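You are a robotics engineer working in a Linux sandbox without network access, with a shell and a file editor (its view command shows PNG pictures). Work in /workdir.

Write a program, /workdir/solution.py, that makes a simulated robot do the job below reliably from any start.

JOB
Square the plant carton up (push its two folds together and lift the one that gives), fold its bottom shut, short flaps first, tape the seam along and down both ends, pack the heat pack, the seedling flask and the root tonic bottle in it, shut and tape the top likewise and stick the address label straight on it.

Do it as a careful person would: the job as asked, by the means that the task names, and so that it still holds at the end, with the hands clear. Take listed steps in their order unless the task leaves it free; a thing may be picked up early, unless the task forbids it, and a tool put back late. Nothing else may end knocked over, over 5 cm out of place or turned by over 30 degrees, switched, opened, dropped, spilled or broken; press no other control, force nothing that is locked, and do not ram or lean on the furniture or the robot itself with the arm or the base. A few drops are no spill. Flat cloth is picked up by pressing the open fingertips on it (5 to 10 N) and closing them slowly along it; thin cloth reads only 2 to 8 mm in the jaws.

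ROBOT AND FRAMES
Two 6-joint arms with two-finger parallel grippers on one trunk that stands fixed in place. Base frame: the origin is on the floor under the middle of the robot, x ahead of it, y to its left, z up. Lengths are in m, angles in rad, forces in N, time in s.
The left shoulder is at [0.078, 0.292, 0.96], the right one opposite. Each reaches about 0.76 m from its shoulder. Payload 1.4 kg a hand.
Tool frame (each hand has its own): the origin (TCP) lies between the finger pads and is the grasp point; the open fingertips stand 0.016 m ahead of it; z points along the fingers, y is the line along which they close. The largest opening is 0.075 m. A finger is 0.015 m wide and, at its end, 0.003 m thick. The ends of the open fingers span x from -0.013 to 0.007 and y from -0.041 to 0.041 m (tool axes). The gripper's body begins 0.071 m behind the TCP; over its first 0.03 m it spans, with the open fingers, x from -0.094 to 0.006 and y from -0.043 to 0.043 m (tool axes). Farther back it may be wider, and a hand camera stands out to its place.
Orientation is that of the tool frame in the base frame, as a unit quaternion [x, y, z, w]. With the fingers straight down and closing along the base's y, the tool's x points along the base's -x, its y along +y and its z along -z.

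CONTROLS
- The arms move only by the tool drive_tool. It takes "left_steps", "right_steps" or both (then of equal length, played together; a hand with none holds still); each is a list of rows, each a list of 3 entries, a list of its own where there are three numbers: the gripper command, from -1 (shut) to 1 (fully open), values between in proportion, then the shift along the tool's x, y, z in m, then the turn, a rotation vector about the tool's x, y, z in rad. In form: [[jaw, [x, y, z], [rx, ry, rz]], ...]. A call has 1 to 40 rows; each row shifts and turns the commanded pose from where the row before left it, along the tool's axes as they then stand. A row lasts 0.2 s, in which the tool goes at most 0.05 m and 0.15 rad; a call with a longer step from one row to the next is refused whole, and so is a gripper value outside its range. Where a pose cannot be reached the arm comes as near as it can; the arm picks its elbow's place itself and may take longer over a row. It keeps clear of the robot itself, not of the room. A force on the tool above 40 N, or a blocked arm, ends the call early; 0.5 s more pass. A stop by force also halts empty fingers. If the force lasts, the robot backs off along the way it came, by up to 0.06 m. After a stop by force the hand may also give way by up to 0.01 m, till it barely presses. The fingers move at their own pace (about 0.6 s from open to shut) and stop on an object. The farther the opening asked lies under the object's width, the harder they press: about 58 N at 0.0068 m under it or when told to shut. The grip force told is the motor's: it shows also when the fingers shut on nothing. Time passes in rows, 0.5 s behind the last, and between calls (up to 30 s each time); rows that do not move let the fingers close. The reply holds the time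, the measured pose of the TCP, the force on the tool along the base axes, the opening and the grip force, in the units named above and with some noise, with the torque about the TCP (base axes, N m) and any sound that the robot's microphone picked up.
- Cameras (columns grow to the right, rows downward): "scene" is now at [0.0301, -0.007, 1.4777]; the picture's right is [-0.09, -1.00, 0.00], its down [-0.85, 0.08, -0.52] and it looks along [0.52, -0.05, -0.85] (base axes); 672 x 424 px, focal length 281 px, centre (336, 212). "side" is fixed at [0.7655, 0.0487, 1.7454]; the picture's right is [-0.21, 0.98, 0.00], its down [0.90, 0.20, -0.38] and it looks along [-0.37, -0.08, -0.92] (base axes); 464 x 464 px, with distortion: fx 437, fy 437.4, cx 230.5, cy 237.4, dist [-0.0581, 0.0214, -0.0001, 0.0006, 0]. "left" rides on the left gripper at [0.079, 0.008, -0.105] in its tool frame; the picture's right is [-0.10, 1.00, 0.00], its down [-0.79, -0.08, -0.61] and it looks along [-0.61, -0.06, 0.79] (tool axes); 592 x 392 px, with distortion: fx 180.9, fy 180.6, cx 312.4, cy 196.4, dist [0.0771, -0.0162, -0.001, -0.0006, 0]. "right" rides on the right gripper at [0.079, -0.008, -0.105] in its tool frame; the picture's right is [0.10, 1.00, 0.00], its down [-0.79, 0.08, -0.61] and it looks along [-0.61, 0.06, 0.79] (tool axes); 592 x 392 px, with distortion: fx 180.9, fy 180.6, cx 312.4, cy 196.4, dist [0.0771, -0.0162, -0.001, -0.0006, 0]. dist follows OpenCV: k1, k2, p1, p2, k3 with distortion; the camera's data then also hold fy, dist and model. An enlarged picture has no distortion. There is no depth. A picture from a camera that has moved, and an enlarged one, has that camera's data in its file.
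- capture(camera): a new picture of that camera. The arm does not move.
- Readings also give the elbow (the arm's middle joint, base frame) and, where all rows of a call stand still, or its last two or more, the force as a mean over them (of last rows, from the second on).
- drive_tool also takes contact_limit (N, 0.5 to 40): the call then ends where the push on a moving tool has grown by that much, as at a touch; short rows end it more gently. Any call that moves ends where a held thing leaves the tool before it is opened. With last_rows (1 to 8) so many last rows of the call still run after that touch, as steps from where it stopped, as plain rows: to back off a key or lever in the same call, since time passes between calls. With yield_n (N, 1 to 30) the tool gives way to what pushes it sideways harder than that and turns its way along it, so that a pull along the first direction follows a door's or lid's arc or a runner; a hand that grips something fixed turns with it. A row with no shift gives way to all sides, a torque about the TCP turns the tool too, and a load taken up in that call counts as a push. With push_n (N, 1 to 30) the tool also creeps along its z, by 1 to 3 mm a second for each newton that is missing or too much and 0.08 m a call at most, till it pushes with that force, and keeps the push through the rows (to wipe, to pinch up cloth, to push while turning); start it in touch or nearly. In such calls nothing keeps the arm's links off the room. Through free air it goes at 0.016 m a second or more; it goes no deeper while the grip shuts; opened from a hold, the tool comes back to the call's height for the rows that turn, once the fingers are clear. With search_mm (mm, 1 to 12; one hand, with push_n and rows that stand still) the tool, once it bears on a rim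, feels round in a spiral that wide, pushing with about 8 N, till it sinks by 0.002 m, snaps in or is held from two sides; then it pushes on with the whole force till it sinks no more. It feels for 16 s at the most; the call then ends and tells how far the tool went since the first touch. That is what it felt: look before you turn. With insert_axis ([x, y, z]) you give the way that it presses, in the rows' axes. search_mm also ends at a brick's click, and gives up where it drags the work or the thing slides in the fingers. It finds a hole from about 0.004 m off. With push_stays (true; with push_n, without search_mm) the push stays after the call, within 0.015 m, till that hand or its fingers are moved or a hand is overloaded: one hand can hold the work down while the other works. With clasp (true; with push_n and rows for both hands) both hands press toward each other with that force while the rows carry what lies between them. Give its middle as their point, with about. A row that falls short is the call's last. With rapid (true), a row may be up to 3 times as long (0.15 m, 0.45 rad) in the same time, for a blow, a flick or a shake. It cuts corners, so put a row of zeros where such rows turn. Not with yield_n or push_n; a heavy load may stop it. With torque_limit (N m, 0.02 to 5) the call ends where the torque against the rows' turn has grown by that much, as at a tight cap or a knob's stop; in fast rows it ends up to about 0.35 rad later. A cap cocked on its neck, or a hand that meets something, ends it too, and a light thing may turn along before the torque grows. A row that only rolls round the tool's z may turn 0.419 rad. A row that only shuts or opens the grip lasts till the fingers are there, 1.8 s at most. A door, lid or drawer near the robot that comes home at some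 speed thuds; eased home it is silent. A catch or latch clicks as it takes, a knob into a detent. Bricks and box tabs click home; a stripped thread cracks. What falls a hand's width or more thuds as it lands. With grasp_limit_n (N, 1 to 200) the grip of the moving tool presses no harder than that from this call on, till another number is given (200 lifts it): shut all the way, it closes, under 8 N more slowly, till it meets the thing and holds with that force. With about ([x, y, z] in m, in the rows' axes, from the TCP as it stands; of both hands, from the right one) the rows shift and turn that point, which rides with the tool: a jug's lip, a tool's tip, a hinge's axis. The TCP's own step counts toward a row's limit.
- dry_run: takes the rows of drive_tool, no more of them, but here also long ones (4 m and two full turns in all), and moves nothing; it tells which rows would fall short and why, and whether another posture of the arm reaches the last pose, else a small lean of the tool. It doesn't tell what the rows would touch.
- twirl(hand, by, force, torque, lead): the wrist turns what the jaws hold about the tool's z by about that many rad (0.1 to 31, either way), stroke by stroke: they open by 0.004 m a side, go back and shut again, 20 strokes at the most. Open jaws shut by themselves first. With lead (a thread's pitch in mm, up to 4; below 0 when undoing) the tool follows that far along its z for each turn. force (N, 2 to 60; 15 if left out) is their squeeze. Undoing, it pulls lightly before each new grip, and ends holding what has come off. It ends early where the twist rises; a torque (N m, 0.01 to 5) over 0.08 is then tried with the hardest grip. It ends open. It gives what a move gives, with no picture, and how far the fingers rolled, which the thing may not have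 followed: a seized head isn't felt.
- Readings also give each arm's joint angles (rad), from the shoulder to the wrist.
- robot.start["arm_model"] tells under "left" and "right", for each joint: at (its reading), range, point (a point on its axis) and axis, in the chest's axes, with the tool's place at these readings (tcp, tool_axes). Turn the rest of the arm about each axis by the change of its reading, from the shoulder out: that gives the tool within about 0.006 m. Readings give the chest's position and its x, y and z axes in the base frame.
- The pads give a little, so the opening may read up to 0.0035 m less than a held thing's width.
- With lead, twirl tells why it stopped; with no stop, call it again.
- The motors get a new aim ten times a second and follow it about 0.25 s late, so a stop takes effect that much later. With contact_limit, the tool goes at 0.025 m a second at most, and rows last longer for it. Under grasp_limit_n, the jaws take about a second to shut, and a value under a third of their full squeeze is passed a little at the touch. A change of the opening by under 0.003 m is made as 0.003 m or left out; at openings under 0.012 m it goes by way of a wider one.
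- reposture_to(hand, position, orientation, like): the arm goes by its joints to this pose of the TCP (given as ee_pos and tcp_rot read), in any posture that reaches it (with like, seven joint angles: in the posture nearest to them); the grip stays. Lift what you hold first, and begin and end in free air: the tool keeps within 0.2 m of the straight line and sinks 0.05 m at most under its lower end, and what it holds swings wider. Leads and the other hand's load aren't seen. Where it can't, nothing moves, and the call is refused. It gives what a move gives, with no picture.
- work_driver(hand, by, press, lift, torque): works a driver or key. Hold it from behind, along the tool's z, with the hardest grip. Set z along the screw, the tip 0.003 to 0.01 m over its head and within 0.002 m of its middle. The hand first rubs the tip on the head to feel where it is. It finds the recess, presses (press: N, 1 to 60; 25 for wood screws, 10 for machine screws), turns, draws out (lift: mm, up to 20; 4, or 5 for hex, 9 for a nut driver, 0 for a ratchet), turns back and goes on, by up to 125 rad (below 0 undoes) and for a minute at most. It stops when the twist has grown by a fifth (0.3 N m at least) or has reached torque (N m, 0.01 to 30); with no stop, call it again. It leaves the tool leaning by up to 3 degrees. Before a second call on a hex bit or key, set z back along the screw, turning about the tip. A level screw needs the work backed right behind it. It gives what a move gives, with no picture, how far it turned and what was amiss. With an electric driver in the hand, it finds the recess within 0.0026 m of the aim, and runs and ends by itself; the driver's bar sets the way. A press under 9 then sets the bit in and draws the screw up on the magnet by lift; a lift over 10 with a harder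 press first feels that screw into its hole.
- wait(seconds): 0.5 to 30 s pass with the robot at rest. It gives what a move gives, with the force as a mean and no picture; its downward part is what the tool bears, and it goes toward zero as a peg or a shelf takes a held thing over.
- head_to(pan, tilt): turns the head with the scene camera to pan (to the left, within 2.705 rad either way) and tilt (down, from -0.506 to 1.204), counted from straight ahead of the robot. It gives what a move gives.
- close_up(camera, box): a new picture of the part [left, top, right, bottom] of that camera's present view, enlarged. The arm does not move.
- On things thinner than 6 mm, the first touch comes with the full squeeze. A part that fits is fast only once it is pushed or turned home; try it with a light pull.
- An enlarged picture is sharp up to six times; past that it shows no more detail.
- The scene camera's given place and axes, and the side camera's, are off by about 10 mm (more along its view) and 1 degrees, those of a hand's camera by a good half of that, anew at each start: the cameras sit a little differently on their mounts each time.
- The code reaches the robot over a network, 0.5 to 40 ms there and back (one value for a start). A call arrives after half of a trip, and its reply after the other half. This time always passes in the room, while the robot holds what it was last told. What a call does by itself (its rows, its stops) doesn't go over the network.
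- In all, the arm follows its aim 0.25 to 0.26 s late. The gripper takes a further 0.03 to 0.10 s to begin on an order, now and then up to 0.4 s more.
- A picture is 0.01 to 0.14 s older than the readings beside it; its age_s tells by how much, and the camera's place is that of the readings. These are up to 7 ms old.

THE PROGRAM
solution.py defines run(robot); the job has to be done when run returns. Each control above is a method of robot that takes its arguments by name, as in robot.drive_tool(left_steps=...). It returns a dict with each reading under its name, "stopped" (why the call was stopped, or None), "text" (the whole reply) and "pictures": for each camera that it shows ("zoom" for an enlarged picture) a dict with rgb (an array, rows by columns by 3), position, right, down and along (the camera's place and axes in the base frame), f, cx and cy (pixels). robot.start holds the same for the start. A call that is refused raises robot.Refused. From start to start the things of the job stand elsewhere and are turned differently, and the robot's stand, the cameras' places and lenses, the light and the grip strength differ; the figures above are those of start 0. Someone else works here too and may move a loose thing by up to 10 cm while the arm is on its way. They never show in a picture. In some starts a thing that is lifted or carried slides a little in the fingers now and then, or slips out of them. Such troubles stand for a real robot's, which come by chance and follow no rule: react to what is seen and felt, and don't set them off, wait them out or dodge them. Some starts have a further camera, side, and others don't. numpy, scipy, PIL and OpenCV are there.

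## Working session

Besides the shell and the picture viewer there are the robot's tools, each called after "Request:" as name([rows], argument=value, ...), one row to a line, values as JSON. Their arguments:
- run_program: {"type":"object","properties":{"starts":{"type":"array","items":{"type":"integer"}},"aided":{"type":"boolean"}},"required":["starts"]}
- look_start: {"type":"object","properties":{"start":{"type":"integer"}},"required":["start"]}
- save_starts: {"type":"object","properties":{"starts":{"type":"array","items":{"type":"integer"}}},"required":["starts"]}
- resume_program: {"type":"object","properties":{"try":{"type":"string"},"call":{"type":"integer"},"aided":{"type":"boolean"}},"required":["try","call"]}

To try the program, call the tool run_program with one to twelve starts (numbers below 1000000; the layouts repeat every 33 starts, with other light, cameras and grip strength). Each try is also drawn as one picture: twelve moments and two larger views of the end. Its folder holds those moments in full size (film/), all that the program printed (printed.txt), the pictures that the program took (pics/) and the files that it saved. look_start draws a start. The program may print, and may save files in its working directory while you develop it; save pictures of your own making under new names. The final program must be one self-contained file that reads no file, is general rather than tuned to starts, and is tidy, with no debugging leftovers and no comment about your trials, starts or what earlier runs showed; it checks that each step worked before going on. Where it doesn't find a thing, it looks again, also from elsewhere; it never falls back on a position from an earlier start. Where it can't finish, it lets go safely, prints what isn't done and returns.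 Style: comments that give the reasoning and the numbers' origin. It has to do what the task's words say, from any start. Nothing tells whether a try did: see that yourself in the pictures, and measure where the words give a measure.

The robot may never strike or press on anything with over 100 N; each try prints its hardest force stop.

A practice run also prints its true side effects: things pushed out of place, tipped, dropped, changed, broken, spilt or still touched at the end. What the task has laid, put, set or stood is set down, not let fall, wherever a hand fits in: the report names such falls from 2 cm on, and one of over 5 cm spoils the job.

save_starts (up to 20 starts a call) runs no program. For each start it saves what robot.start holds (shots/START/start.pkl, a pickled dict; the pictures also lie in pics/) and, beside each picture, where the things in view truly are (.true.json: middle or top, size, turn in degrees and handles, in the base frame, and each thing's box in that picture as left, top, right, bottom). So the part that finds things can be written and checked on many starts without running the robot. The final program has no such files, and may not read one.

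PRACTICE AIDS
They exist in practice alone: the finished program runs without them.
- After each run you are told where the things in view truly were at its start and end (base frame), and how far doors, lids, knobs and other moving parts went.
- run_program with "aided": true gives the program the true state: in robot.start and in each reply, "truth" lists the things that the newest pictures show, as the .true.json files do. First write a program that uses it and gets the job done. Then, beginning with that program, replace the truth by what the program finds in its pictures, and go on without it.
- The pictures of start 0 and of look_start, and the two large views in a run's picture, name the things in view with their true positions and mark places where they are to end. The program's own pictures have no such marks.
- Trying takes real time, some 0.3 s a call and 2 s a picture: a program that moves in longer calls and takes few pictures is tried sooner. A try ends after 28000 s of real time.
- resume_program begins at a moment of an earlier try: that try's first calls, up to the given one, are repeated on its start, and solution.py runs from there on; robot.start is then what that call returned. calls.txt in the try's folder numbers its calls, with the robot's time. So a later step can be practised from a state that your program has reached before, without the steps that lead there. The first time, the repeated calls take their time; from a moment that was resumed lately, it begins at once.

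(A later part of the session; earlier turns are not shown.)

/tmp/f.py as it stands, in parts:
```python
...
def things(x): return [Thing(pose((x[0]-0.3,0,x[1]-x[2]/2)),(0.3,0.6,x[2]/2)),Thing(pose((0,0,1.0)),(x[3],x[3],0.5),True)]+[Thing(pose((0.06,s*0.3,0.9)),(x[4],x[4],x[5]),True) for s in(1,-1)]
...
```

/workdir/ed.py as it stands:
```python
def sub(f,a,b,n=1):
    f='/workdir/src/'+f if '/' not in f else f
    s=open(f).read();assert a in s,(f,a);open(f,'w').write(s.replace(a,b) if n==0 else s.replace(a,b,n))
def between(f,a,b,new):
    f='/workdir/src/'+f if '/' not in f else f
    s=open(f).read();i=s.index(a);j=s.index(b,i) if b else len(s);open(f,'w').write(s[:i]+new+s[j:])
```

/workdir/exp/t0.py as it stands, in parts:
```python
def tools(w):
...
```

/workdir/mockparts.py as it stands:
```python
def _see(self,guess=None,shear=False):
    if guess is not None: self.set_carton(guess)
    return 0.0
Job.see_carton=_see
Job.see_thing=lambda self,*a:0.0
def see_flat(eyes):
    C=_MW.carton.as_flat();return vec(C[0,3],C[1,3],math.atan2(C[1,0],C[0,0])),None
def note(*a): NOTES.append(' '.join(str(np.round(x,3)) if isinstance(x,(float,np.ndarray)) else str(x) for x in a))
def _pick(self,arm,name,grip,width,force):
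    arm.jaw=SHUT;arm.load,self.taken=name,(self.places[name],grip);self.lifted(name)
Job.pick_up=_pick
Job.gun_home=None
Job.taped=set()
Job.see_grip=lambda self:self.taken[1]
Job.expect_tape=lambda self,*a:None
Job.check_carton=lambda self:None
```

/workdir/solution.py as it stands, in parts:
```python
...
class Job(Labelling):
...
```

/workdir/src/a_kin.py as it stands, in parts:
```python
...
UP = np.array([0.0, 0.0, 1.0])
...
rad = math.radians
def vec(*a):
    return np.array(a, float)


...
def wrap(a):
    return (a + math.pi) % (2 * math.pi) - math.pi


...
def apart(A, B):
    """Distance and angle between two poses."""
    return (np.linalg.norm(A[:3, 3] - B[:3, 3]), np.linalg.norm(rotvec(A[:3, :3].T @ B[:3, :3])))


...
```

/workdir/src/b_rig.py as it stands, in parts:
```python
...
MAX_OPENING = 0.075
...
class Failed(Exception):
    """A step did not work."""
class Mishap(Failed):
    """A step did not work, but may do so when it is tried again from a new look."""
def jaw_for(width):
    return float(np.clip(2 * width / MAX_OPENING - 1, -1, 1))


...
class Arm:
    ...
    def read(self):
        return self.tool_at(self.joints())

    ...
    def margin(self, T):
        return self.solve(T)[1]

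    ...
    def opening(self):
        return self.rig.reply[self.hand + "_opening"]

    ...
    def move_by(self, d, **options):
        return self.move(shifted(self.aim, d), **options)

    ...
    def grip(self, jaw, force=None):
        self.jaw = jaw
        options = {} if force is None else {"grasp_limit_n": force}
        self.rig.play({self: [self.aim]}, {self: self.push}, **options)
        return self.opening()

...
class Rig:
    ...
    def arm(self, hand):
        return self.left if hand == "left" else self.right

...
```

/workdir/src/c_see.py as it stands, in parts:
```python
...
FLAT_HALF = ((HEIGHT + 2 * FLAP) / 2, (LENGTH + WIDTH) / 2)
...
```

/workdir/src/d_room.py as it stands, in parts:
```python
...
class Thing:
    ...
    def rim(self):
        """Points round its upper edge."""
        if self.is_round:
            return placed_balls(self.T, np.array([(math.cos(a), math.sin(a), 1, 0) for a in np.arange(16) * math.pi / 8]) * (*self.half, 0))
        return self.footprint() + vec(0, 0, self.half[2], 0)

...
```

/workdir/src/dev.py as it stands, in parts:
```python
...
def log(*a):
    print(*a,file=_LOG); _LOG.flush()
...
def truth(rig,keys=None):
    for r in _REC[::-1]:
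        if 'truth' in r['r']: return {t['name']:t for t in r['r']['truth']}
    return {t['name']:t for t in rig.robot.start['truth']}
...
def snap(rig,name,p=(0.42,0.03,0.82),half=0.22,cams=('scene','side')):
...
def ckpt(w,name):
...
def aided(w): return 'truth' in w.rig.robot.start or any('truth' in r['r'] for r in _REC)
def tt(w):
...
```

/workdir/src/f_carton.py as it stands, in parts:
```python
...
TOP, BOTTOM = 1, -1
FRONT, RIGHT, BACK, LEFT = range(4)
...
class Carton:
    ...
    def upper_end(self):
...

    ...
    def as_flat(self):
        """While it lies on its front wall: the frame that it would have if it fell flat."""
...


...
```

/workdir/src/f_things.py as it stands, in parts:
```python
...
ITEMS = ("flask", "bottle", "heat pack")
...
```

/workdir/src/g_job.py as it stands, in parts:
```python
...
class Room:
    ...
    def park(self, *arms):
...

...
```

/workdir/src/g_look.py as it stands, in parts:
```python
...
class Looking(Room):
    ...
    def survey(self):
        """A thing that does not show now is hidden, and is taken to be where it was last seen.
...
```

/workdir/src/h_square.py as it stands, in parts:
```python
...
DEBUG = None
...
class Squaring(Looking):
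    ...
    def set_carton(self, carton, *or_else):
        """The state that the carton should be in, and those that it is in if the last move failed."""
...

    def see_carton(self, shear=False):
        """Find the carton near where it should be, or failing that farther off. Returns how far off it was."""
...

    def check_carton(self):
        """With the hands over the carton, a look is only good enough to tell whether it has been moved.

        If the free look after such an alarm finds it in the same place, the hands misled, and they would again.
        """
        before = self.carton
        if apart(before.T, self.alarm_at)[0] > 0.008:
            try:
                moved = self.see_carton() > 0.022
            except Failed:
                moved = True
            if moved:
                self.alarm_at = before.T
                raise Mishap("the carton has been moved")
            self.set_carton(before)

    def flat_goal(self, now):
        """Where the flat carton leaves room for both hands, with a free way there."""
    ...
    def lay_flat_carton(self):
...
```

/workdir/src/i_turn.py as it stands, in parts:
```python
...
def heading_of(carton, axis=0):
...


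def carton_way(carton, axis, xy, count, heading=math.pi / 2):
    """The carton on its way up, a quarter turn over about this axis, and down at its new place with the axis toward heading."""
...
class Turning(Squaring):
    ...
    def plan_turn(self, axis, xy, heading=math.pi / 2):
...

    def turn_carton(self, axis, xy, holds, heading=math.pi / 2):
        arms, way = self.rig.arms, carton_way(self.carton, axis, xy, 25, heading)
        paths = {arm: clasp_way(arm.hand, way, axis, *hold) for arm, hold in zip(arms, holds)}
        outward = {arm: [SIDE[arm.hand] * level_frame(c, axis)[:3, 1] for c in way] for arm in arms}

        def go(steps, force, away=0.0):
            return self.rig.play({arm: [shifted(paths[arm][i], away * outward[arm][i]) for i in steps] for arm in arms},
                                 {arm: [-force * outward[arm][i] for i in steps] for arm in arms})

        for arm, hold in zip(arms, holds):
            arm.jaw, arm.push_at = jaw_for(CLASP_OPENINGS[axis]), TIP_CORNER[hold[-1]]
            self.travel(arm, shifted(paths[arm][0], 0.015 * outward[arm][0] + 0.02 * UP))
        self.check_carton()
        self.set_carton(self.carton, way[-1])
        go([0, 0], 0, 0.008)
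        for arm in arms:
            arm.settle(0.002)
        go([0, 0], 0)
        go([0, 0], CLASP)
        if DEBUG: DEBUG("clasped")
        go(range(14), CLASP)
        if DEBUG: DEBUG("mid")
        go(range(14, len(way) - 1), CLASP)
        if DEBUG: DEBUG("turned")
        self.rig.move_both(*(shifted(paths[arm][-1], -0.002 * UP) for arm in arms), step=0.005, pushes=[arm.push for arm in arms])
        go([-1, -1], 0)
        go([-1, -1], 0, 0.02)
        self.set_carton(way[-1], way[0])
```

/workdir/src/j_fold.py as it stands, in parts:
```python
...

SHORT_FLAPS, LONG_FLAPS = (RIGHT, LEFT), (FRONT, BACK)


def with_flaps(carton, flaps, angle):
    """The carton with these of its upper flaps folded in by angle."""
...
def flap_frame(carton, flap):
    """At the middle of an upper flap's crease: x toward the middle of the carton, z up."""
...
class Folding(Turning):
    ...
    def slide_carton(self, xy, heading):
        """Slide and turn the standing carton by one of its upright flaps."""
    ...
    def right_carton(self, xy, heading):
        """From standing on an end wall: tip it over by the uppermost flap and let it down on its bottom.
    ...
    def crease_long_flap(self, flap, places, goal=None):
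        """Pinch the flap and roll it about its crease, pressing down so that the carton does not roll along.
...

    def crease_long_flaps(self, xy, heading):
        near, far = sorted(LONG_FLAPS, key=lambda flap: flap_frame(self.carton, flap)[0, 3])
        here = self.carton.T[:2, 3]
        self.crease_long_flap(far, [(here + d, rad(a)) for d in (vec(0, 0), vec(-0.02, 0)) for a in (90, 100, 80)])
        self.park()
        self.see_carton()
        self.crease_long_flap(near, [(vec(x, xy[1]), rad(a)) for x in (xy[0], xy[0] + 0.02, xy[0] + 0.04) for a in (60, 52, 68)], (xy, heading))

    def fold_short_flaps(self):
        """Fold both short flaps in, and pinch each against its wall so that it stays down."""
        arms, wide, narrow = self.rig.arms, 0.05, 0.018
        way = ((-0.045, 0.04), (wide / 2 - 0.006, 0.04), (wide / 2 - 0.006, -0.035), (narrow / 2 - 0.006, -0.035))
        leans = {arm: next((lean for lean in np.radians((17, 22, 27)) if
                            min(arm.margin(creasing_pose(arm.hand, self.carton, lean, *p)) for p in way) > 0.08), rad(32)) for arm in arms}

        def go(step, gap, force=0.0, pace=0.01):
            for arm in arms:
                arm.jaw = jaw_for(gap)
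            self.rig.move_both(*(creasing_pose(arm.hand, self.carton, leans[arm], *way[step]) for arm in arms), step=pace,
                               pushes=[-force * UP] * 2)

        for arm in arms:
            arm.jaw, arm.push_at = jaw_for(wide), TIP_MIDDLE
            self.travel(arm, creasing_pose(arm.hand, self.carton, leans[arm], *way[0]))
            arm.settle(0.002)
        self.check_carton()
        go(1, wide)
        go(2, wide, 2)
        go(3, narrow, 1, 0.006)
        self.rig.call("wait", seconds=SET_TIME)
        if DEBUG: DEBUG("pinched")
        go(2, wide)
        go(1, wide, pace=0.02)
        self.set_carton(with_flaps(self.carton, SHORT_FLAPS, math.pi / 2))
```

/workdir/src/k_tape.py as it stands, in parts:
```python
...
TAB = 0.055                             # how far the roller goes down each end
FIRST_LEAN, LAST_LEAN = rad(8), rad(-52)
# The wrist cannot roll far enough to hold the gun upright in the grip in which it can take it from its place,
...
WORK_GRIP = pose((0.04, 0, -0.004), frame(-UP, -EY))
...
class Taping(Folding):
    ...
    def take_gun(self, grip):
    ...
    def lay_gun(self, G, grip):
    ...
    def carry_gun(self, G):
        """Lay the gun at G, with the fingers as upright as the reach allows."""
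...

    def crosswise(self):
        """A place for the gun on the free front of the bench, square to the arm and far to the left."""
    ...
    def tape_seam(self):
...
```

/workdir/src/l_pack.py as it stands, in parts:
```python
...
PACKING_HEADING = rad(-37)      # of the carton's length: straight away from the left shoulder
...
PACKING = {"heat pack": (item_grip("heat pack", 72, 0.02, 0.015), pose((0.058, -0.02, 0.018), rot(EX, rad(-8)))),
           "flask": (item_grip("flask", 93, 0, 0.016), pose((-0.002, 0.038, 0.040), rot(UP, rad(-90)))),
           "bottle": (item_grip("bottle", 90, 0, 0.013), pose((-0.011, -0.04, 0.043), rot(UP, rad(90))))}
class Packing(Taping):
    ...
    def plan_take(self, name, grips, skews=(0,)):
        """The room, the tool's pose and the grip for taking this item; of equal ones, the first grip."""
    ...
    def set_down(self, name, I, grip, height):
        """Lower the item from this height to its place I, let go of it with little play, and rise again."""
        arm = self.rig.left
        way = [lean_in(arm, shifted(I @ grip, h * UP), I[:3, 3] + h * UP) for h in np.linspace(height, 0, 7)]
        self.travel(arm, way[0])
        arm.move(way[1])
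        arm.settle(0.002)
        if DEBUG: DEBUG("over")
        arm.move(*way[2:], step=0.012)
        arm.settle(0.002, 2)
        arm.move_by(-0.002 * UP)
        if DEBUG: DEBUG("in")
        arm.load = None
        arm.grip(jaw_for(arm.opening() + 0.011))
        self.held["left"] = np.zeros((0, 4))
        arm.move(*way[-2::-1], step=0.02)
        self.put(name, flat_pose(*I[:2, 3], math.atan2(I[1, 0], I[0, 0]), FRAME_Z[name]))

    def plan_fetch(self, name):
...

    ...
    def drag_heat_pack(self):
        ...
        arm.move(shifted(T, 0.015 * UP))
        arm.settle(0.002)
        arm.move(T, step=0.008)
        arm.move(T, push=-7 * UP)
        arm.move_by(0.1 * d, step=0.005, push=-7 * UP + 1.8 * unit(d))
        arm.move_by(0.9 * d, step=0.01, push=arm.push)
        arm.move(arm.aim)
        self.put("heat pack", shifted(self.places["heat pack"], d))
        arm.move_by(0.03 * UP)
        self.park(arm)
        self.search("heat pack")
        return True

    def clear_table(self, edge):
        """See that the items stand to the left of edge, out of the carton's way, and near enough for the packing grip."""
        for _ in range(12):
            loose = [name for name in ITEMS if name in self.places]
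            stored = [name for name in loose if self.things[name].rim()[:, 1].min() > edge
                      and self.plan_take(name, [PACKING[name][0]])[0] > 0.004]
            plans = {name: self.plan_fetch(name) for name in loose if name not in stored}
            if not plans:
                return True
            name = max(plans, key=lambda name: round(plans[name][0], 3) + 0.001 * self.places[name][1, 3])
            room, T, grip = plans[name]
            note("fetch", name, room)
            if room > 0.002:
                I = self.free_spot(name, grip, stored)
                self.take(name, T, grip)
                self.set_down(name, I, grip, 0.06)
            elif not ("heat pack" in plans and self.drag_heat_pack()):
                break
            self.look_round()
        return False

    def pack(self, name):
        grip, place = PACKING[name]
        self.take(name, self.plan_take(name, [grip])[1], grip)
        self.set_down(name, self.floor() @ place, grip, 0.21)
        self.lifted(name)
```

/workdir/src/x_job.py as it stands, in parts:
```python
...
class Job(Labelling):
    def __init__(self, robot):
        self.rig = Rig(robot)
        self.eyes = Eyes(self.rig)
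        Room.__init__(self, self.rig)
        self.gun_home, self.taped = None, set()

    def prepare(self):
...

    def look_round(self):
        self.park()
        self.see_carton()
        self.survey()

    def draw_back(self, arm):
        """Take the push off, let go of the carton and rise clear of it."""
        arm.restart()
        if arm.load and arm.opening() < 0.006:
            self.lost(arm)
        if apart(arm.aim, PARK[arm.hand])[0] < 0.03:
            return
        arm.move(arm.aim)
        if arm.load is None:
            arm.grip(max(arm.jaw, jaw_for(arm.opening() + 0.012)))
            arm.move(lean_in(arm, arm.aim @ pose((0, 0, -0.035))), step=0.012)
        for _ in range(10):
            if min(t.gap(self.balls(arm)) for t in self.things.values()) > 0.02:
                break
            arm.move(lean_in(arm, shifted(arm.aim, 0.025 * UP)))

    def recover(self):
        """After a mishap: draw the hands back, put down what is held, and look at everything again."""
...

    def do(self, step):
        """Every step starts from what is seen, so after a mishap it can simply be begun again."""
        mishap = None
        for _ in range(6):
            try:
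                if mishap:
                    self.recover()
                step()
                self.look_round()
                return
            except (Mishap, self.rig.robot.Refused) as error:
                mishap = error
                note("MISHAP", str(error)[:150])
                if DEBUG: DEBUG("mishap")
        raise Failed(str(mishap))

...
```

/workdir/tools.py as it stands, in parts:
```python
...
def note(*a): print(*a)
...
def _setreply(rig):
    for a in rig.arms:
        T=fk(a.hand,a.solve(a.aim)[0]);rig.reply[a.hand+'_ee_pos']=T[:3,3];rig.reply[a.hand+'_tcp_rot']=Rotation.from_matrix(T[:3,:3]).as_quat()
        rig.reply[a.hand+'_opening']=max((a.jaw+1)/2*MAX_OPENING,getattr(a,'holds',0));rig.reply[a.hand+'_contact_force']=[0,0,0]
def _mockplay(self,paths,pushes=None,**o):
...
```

```bash
cd /workdir && cat > /tmp/p.py <<'E'
from ed import *
between('src/x_job.py','    def do(self, step):',None,'''    def do(self, step, has_worked):
        """Every step starts from what is seen, so after a mishap it can simply be begun again."""
        mishap = None
        for _ in range(7):
            try:
                if mishap:
                    self.recover()
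                if not has_worked():
                    step()
                    self.look_round()
                if has_worked():
                    return
                raise Mishap("it did not work")
            except (Mishap, self.rig.robot.Refused) as error:
                mishap = error
                note("MISHAP", str(error)[:150])
                if DEBUG: DEBUG("mishap")
        raise Failed(str(mishap))

    def gun_is_ready(self):
        G = self.places["gun"]
        return G[1, 3] > self.bench_edge and self.rig.left.margin(G @ WORK_GRIP) > 0.02

    def gun_is_home(self):
        d, a = apart(self.places["gun"], self.gun_home)
        return d < 0.025 and a < rad(12)

    def make_room(self):
        flat = self.carton.as_flat()
        y = self.flat_goal(vec(*flat[:2, 3], math.atan2(flat[1, 0], flat[0, 0])))[1]
        note("room", y, self.bench_edge - y)
        self.free_up_to = min(y + FLAT_HALF[1] + 0.125, self.bench_edge - 0.16)
        if not self.clear_table(self.free_up_to):
            self.lay_flat_carton()
            if not self.clear_table(self.free_up_to):
                raise Failed("an item cannot be reached")

    def tape(self):
        if not self.gun_is_ready():
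            self.carry_gun(self.crosswise())
        self.take_gun(WORK_GRIP)
        self.tape_seam()
        self.lay_gun(*self.taken)

    def closing(self, end, name):
        def folded(flap):
            return self.carton.flaps[end][flap] > 0

        return [("fold the %s's short flaps in" % name, self.fold_short_flaps, lambda: folded(RIGHT)),
                ("crease the %s's far flap" % name, self.crease_far_flap, lambda: folded(FRONT) or folded(BACK)),
                ("crease the %s's near flap" % name, self.crease_near_flap, lambda: folded(FRONT) and folded(BACK)),
                ("shut and tape the " + name, self.tape, lambda: all((end, stretch) in self.taped for stretch in STRETCHES))]

    def steps(self):
        """What is to be done, how, and the test that it has worked."""
        return [("lay the tape gun ready", lambda: self.carry_gun(self.crosswise()), self.gun_is_ready),
                ("make room", self.make_room, lambda: not self.in_the_way(self.free_up_to)),
                ("square the carton up", self.square_up, lambda: self.carton.angle > rad(86)),
                ("stand it bottom up", lambda: self.turn_carton(0, SPOT + (0.02, -0.01)), lambda: self.carton.T[2, 2] < -0.9),
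                *self.closing(BOTTOM, "bottom"),
                ("tip it on end", lambda: self.turn_carton(1, SPOT + (0.04, -0.01)), lambda: self.carton.T[2, 2] > -0.5),
                ("stand it upright", lambda: self.right_carton(SPOT, PACKING_HEADING), lambda: self.carton.T[2, 2] > 0.9),
                *(("pack the " + name, partial(self.pack, name), lambda name=name: name not in self.places) for name in PACKING),
                *self.closing(TOP, "top"),
                ("put the tape gun back", lambda: self.carry_gun(self.gun_home), self.gun_is_home),
                ("stick the label on", self.stick_label, lambda: "label" not in self.places),
                ("press it down", self.press_label, lambda: self.label_is_down)]
''')
sub('src/x_job.py','self.gun_home, self.taped = None, set()','self.gun_home, self.free_up_to, self.taped, self.label_is_down = None, math.inf, set(), False')
sub('src/m_label.py','''        arm.move_by(0.03 * UP)
''','''        arm.move_by(0.03 * UP)
        self.label_is_down = True
''')
# turn
between('src/i_turn.py','    def turn_carton(self','        paths =','''    def turn_carton(self, axis, xy, heading=math.pi / 2):
        room, holds = self.plan_turn(axis, xy, heading)
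        arms, way = self.rig.arms, carton_way(self.carton, axis, xy, 25, heading)
''')
# folds
sub('src/j_fold.py','''FRONT, BACK)
''','''FRONT, BACK)
SPOT = vec(0.46, 0.01)          # where both hands work best
TAPING_HEADING = rad(30)        # of the seam: the gun arm passes on its left, the holding arm on its right
''')
between('src/j_fold.py','    def crease_long_flaps(self','    def fold_short_flaps','''    def crease_far_flap(self):
        here, flap = self.carton.T[:2, 3], max(LONG_FLAPS, key=lambda flap: flap_frame(self.carton, flap)[0, 3])
        self.crease_long_flap(flap, [(here + d, rad(a)) for d in (vec(0, 0), vec(-0.02, 0)) for a in (90, 100, 80)])

    def crease_near_flap(self):
        flap = min(LONG_FLAPS, key=lambda flap: self.carton.flaps[self.carton.upper_end()][flap])
        self.crease_long_flap(flap, [(SPOT + (x, 0), rad(a)) for x in (0, 0.02, 0.04) for a in (60, 52, 68)], (SPOT, TAPING_HEADING))

    def stands_at(self, xy, heading):
        return np.linalg.norm(self.carton.T[:2, 3] - xy) < 0.025 and abs(wrap(2 * (heading_of(self.carton) - heading))) < rad(20)

    def bring_carton(self, xy, heading):
        for _ in range(3):
            if self.stands_at(xy, heading):
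                return
            self.slide_carton(xy, heading)
            self.look_round()

''')
sub('src/j_fold.py','''        arms, wide, narrow = self.rig.arms, 0.05, 0.018
''','''        self.bring_carton(SPOT + (0.02, -0.01), math.pi / 2)
        arms, wide, narrow = self.rig.arms, 0.05, 0.018
''')
sub('src/j_fold.py','SHORT_FLAPS, math.pi / 2))','SHORT_FLAPS, math.pi / 2), self.carton)')
between('src/x_job.py','    def look_round(self):','    def draw_back','')
sub('src/h_square.py','''    def check_carton(self):''','''    def look_round(self):
        self.park()
        self.see_carton()
        self.survey()

    def check_carton(self):''')
sub('src/k_tape.py','''FIRST_LEAN, LAST_LEAN''','''STRETCHES = ("near end", "top", "far end")
FIRST_LEAN, LAST_LEAN''')
between('src/l_pack.py','    def clear_table(self, edge):','            name = max(plans','''    def in_the_way(self, edge):
        """The items that do not stand to the left of edge, or not where the packing grip can take them."""
        return [name for name in ITEMS if name in self.places and
                (self.things[name].rim()[:, 1].min() < edge or self.plan_take(name, [PACKING[name][0]])[0] < 0.004)]

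    def clear_table(self, edge):
        for _ in range(12):
            plans = {name: self.plan_fetch(name) for name in self.in_the_way(edge)}
            stored = [name for name in ITEMS if name in self.places and name not in plans]
            if not plans:
                return True
''')
sub('src/l_pack.py','''        grip, place = PACKING[name]
''','''        grip, place = PACKING[name]
        self.bring_carton(SPOT, PACKING_HEADING + math.pi / 2 * 0)
        self.clear_table(0.0)
''')
sub('src/l_pack.py','''        arm.load = None
        arm.grip(jaw_for(arm.opening() + 0.011))''','''        if arm.opening() < 0.01:
            raise Mishap("the %s has slipped from the jaws" % name)
        arm.load = None
        arm.grip(jaw_for(arm.opening() + 0.011))''')
E
python /tmp/p.py; sed -n 1,20p src/a_kin.py; grep -n "def mock" -A28 tools.py
```

```text
import copy
import math
import re
import numpy as np
import cv2
from scipy.optimize import least_squares
from scipy.spatial.transform import Rotation

# ------------------------------------------------------------------ geometry

UP = np.array([0.0, 0.0, 1.0])
EX = np.array([1.0, 0.0, 0.0])
EY = np.array([0.0, 1.0, 0.0])
rad = math.radians


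def vec(*a):
    return np.array(a, float)


138:def mock(start=None,w=None):
139-    Rig.play=_mockplay;Rig.call=lambda *a,**k:None
140-    if w is None:
141-        w=Job.__new__(Job);rig=Rig.__new__(Rig);rig.reply={}
142-        for h in HANDS: rig.reply.update({h+'_ee_pos':PARK[h][:3,3],h+'_tcp_rot':Rotation.from_matrix(PARK[h][:3,:3]).as_quat(),h+'_opening':0.075})
143-        rig.left,rig.right=rig.arms=[Arm(rig,h) for h in HANDS];w.rig=rig;w.eyes=None;Room.__init__(w,rig)
144-        P,e,b,flat=layout(start);w.set_table(e,b)
145-        for k,T in P.items(): w.put(k,T)
146-        w.set_carton(lying(flat_pose(*flat),FLAT_ANGLE))
147-    w.rig.job=w;w.rig.rows=0
148-    exec(open('/workdir/mockparts.py').read(),globals())
149-    globals()['_MW']=w;NOTES.clear();WARN.clear();return w
150-def draw(w,title='',S=400,extra=()):
151-    im=np.full((int(0.72*S),int(1.2*S),3),255,np.uint8)
152-    def uv(p): p=np.atleast_2d(p);return np.column_stack([(0.72-p[:,1])*S,(0.86-p[:,0])*S]).astype(np.int32)
153-    for x in (0.4,0.6,0.8): cv2.line(im,tuple(uv((x,0.8))[0]),tuple(uv((x,-0.8))[0]),(225,225,225))
154-    for y in (-0.2,0,0.2,0.4): cv2.line(im,tuple(uv((0,y))[0]),tuple(uv((1,y))[0]),(225,225,225))
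155-    cv2.polylines(im,[uv([(w.table_edge,-0.6),(w.table_edge,w.bench_edge),(w.table_edge-0.105,w.bench_edge),(w.table_edge-0.105,0.8)])],False,(0,0,0))
156-    cv2.polylines(im,[uv([(w.table_edge+0.165,0.8),(w.table_edge+0.165,w.bench_edge+0.08),(0.9,w.bench_edge+0.08)])],False,(0,150,150))
157-    cv2.polylines(im,[uv([(w.table_edge+0.415,w.bench_edge-0.72),(w.table_edge+0.415,w.bench_edge-0.2)])],False,(150,150,0))
158-    col={'flask':(120,120,255),'bottle':(90,40,0),'heat pack':(255,120,0),'feeder':(60,60,60),'label':(200,0,200),'carton':(210,170,110)}
159-    for k,t in list(w.things.items())+list(extra):
160-        if k=='carton': cv2.fillConvexPoly(im,cv2.convexHull(uv(w.carton.plates().reshape(-1,3))),col[k])
161-        elif k in col: cv2.fillConvexPoly(im,cv2.convexHull(uv(t.rim())),col[k]) if k not in('label',) else cv2.polylines(im,[cv2.convexHull(uv(t.rim()))],True,col[k])
162-    if 'gun' in w.places:
163-        for b in placed_balls(w.places['gun'],GUN_BALLS): cv2.circle(im,tuple(uv(b)[0]),int(b[3]*S),(0,150,0),-1)
164-    cv2.putText(im,title,(4,22),0,0.8,(255,0,0),2);cv2.rectangle(im,(0,0),im.shape[1::-1],(0,0,0));return im
165-def cached(s,n,fresh=False):
166-    """mock state before step n"""
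```

```bash
cd /workdir && cat > /tmp/p.py <<'E'
from ed import *
sub('src/l_pack.py','PACKING_HEADING + math.pi / 2 * 0','PACKING_HEADING')
sub('src/a_kin.py','import re\n','import re\nfrom functools import partial\n\n')
sub('./mj',"for n,step in enumerate(Job.STEPS[:N]):","for n,(step,fn,ok) in enumerate(w.steps()[:N]):")
sub('./mj',"try: getattr(w,step)();w.look_round()","try:\n            fn();w.look_round()\n            if not ok(): err=' NOT OK'")
sub('./mockparts.py','def _see(self,guess=None,shear=False):\n    if guess is not None: self.set_carton(guess)\n','def _see(self,shear=False):\n')
sub('./mockparts.py','Job.taped=set()','Job.free_up_to=9;Job.label_is_down=False;Job.search=lambda *a:None')
sub('./mockparts.py','Job.expect_tape=lambda self,*a:None','Job.expect_tape=lambda self,s,n:self.taped.add((self.carton.upper_end(),s))')
sub('./tools.py','w.eyes=None;','w.eyes=None;w.taped=set();')
sub('./tools.py',"max((a.jaw+1)/2*MAX_OPENING,getattr(a,'holds',0))","max((a.jaw+1)/2*MAX_OPENING,0.022 if a.load else 0.003 if a.jaw>-1 else 0)")
E
python /tmp/p.py; cat > exp/all.py <<'E'
def main(w):
    global DEBUG
    DEBUG=lambda tag: (snap(w.rig,tag,(0.46,0.15,0.8),0.3,('scene',)),tt(w)) if tag=='mishap' else tgun(w) if tag=='grip' else None
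    if not hasattr(w,'next'):
        w.prepare();w.next=0;tt(w);ckpt(w,'0')
    steps=w.steps()
    while w.next<min(len(steps),LAST):
        log('=====',w.next,steps[w.next][0],'cpu %.0f'%_time.process_time())
        try: w.do(*steps[w.next][1:]);w.next+=1
        finally: snap(w.rig,'step%d'%w.next,(0.46,0.12,0.8),0.27,('scene',));tt(w)
        ckpt(w,str(w.next))
def tgun(w):
    if not aided(w): return
    t=truth(w.rig).get('green tape gun')
    log('   G',t and {k:t[k] for k in t if k in('centre','handles','yaw','tilt')},'tool',w.rig.left.read()[:3,3])
LAST=99
E
sed -n 60,97p src/dev.py; time ./mj 37 39
```

```text
    return r
class W: pass
import io
class _P(pickle.Pickler):
    def persistent_id(self,o):
        if o is _W.rig.robot: return 'robot'
        if isinstance(o,type) and globals().get(o.__name__) is o and o.__name__ in _OWN: return 'c:'+o.__name__
        if isinstance(o,np.ndarray) and o.ndim==3 and o.dtype==np.uint8: return 'img'
def _load(b,robot):
    class U(pickle.Unpickler):
        def persistent_load(self,k): return robot if k=='robot' else None if k=='img' else globals()[k[2:]]
    return U(io.BytesIO(b)).load()
def ckpt(w,name):
    reply=w.rig.reply;w.rig.reply={k:v for k,v in reply.items() if k not in('pictures','arm_model','truth','text')}
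    f=io.BytesIO();_P(f,4).dump(w.__dict__);w.rig.reply=reply
    pickle.dump((ncall(),f.getvalue()),open('ck_%s.pkl'%name,'wb'))
    log('CKPT',name,ncall())
_OWN=('Carton','Thing','Room','Rig','Arm','Eyes','View','Job')
def run(robot):
    global _N0
    w=Job.__new__(Job) if 'Job' in globals() else W()
    if _STATE:
        _N0,b=pickle.loads(_STATE);w.__dict__.update(_load(b,robot))
        if 'left_ee_pos' in robot.start: w.rig.reply=robot.start
    elif 'Job' in globals(): w.__init__(robot)
    else:
        w.rig=Rig(robot); w.eyes=Eyes(w.rig)
    global _W; _W=w
    try: main(w)
    except Exception:
        import traceback; log(traceback.format_exc()); print('EXC',traceback.format_exc().strip().split(chr(10))[-1][:100])
    finally: dump()
_NAMES={'heat pack':'heat pack','seedling flask':'flask','root tonic bottle':'bottle','address label':'label','green tape gun':'gun'}
def aided(w): return 'truth' in w.rig.robot.start or any('truth' in r['r'] for r in _REC)
def tt(w):
    if not aided(w): return
    t=truth(w.rig);tr(w.rig)
    log('   I',' '.join('%s %s y%.0f t%.0f;'%(n,np.round(t[k]['handles'][0] if n=='gun' else t[k]['centre'],3).tolist(),t[k]['yaw'],t[k].get('tilt',0)) for k,n in _NAMES.items() if k in t))Traceback (most recent call last):
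  File "/workdir/./mj", line 29, in <module>
    for s in S: layout(s)
                ~~~~~~^^^
  File "<string>", line 135, in layout
FileNotFoundError: [Errno 2] No such file or directory: '/workdir/shots/37/start.pkl'

real	0m0.957s
user	0m0.647s
sys	0m0.125s
```

```bash
cd /workdir && time ./mj -kspot,drag 4 6
```

```text
4 (63s)   lay the tape gun ready: take_gun left gun -0.029 
   make room:  spot flask [0.39  0.391] 0.015 | spot bottle [0.47  0.391] 0.015 | spot heat pack [0.59  0.331] 0.015
   shut and tape the bottom: take_gun left gun -0.027; steer left told margin -0.034; steer left margin -0.032 
   shut and tape the top: take_gun left gun -0.027 
   put the tape gun back: take_gun left gun -0.029 
6 (53s)   lay the tape gun ready: take_gun left gun -0.028 
   make room:  spot bottle [0.39  0.541] 0.015 | spot flask [0.47  0.501] 0.014 | spot heat pack [0.59  0.421] 0.015 | spot heat pack [0.55  0.541] 0.011
   square the carton up: overbend left own 0.019; bend_walls right margin -0.010; bend_walls right told margin -0.011; bend_walls left own 0.018 
   shut and tape the bottom: take_gun left gun -0.027; steer left told margin -0.034; steer left margin -0.032 
   shut and tape the top: take_gun left gun -0.027 
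   put the tape gun back: take_gun left gun -0.028 
real	1m3.369s
user	1m50.894s
sys	0m4.586s
```

```bash
cd /workdir && ./mk exp/all.py
```

```text
(no output)
```

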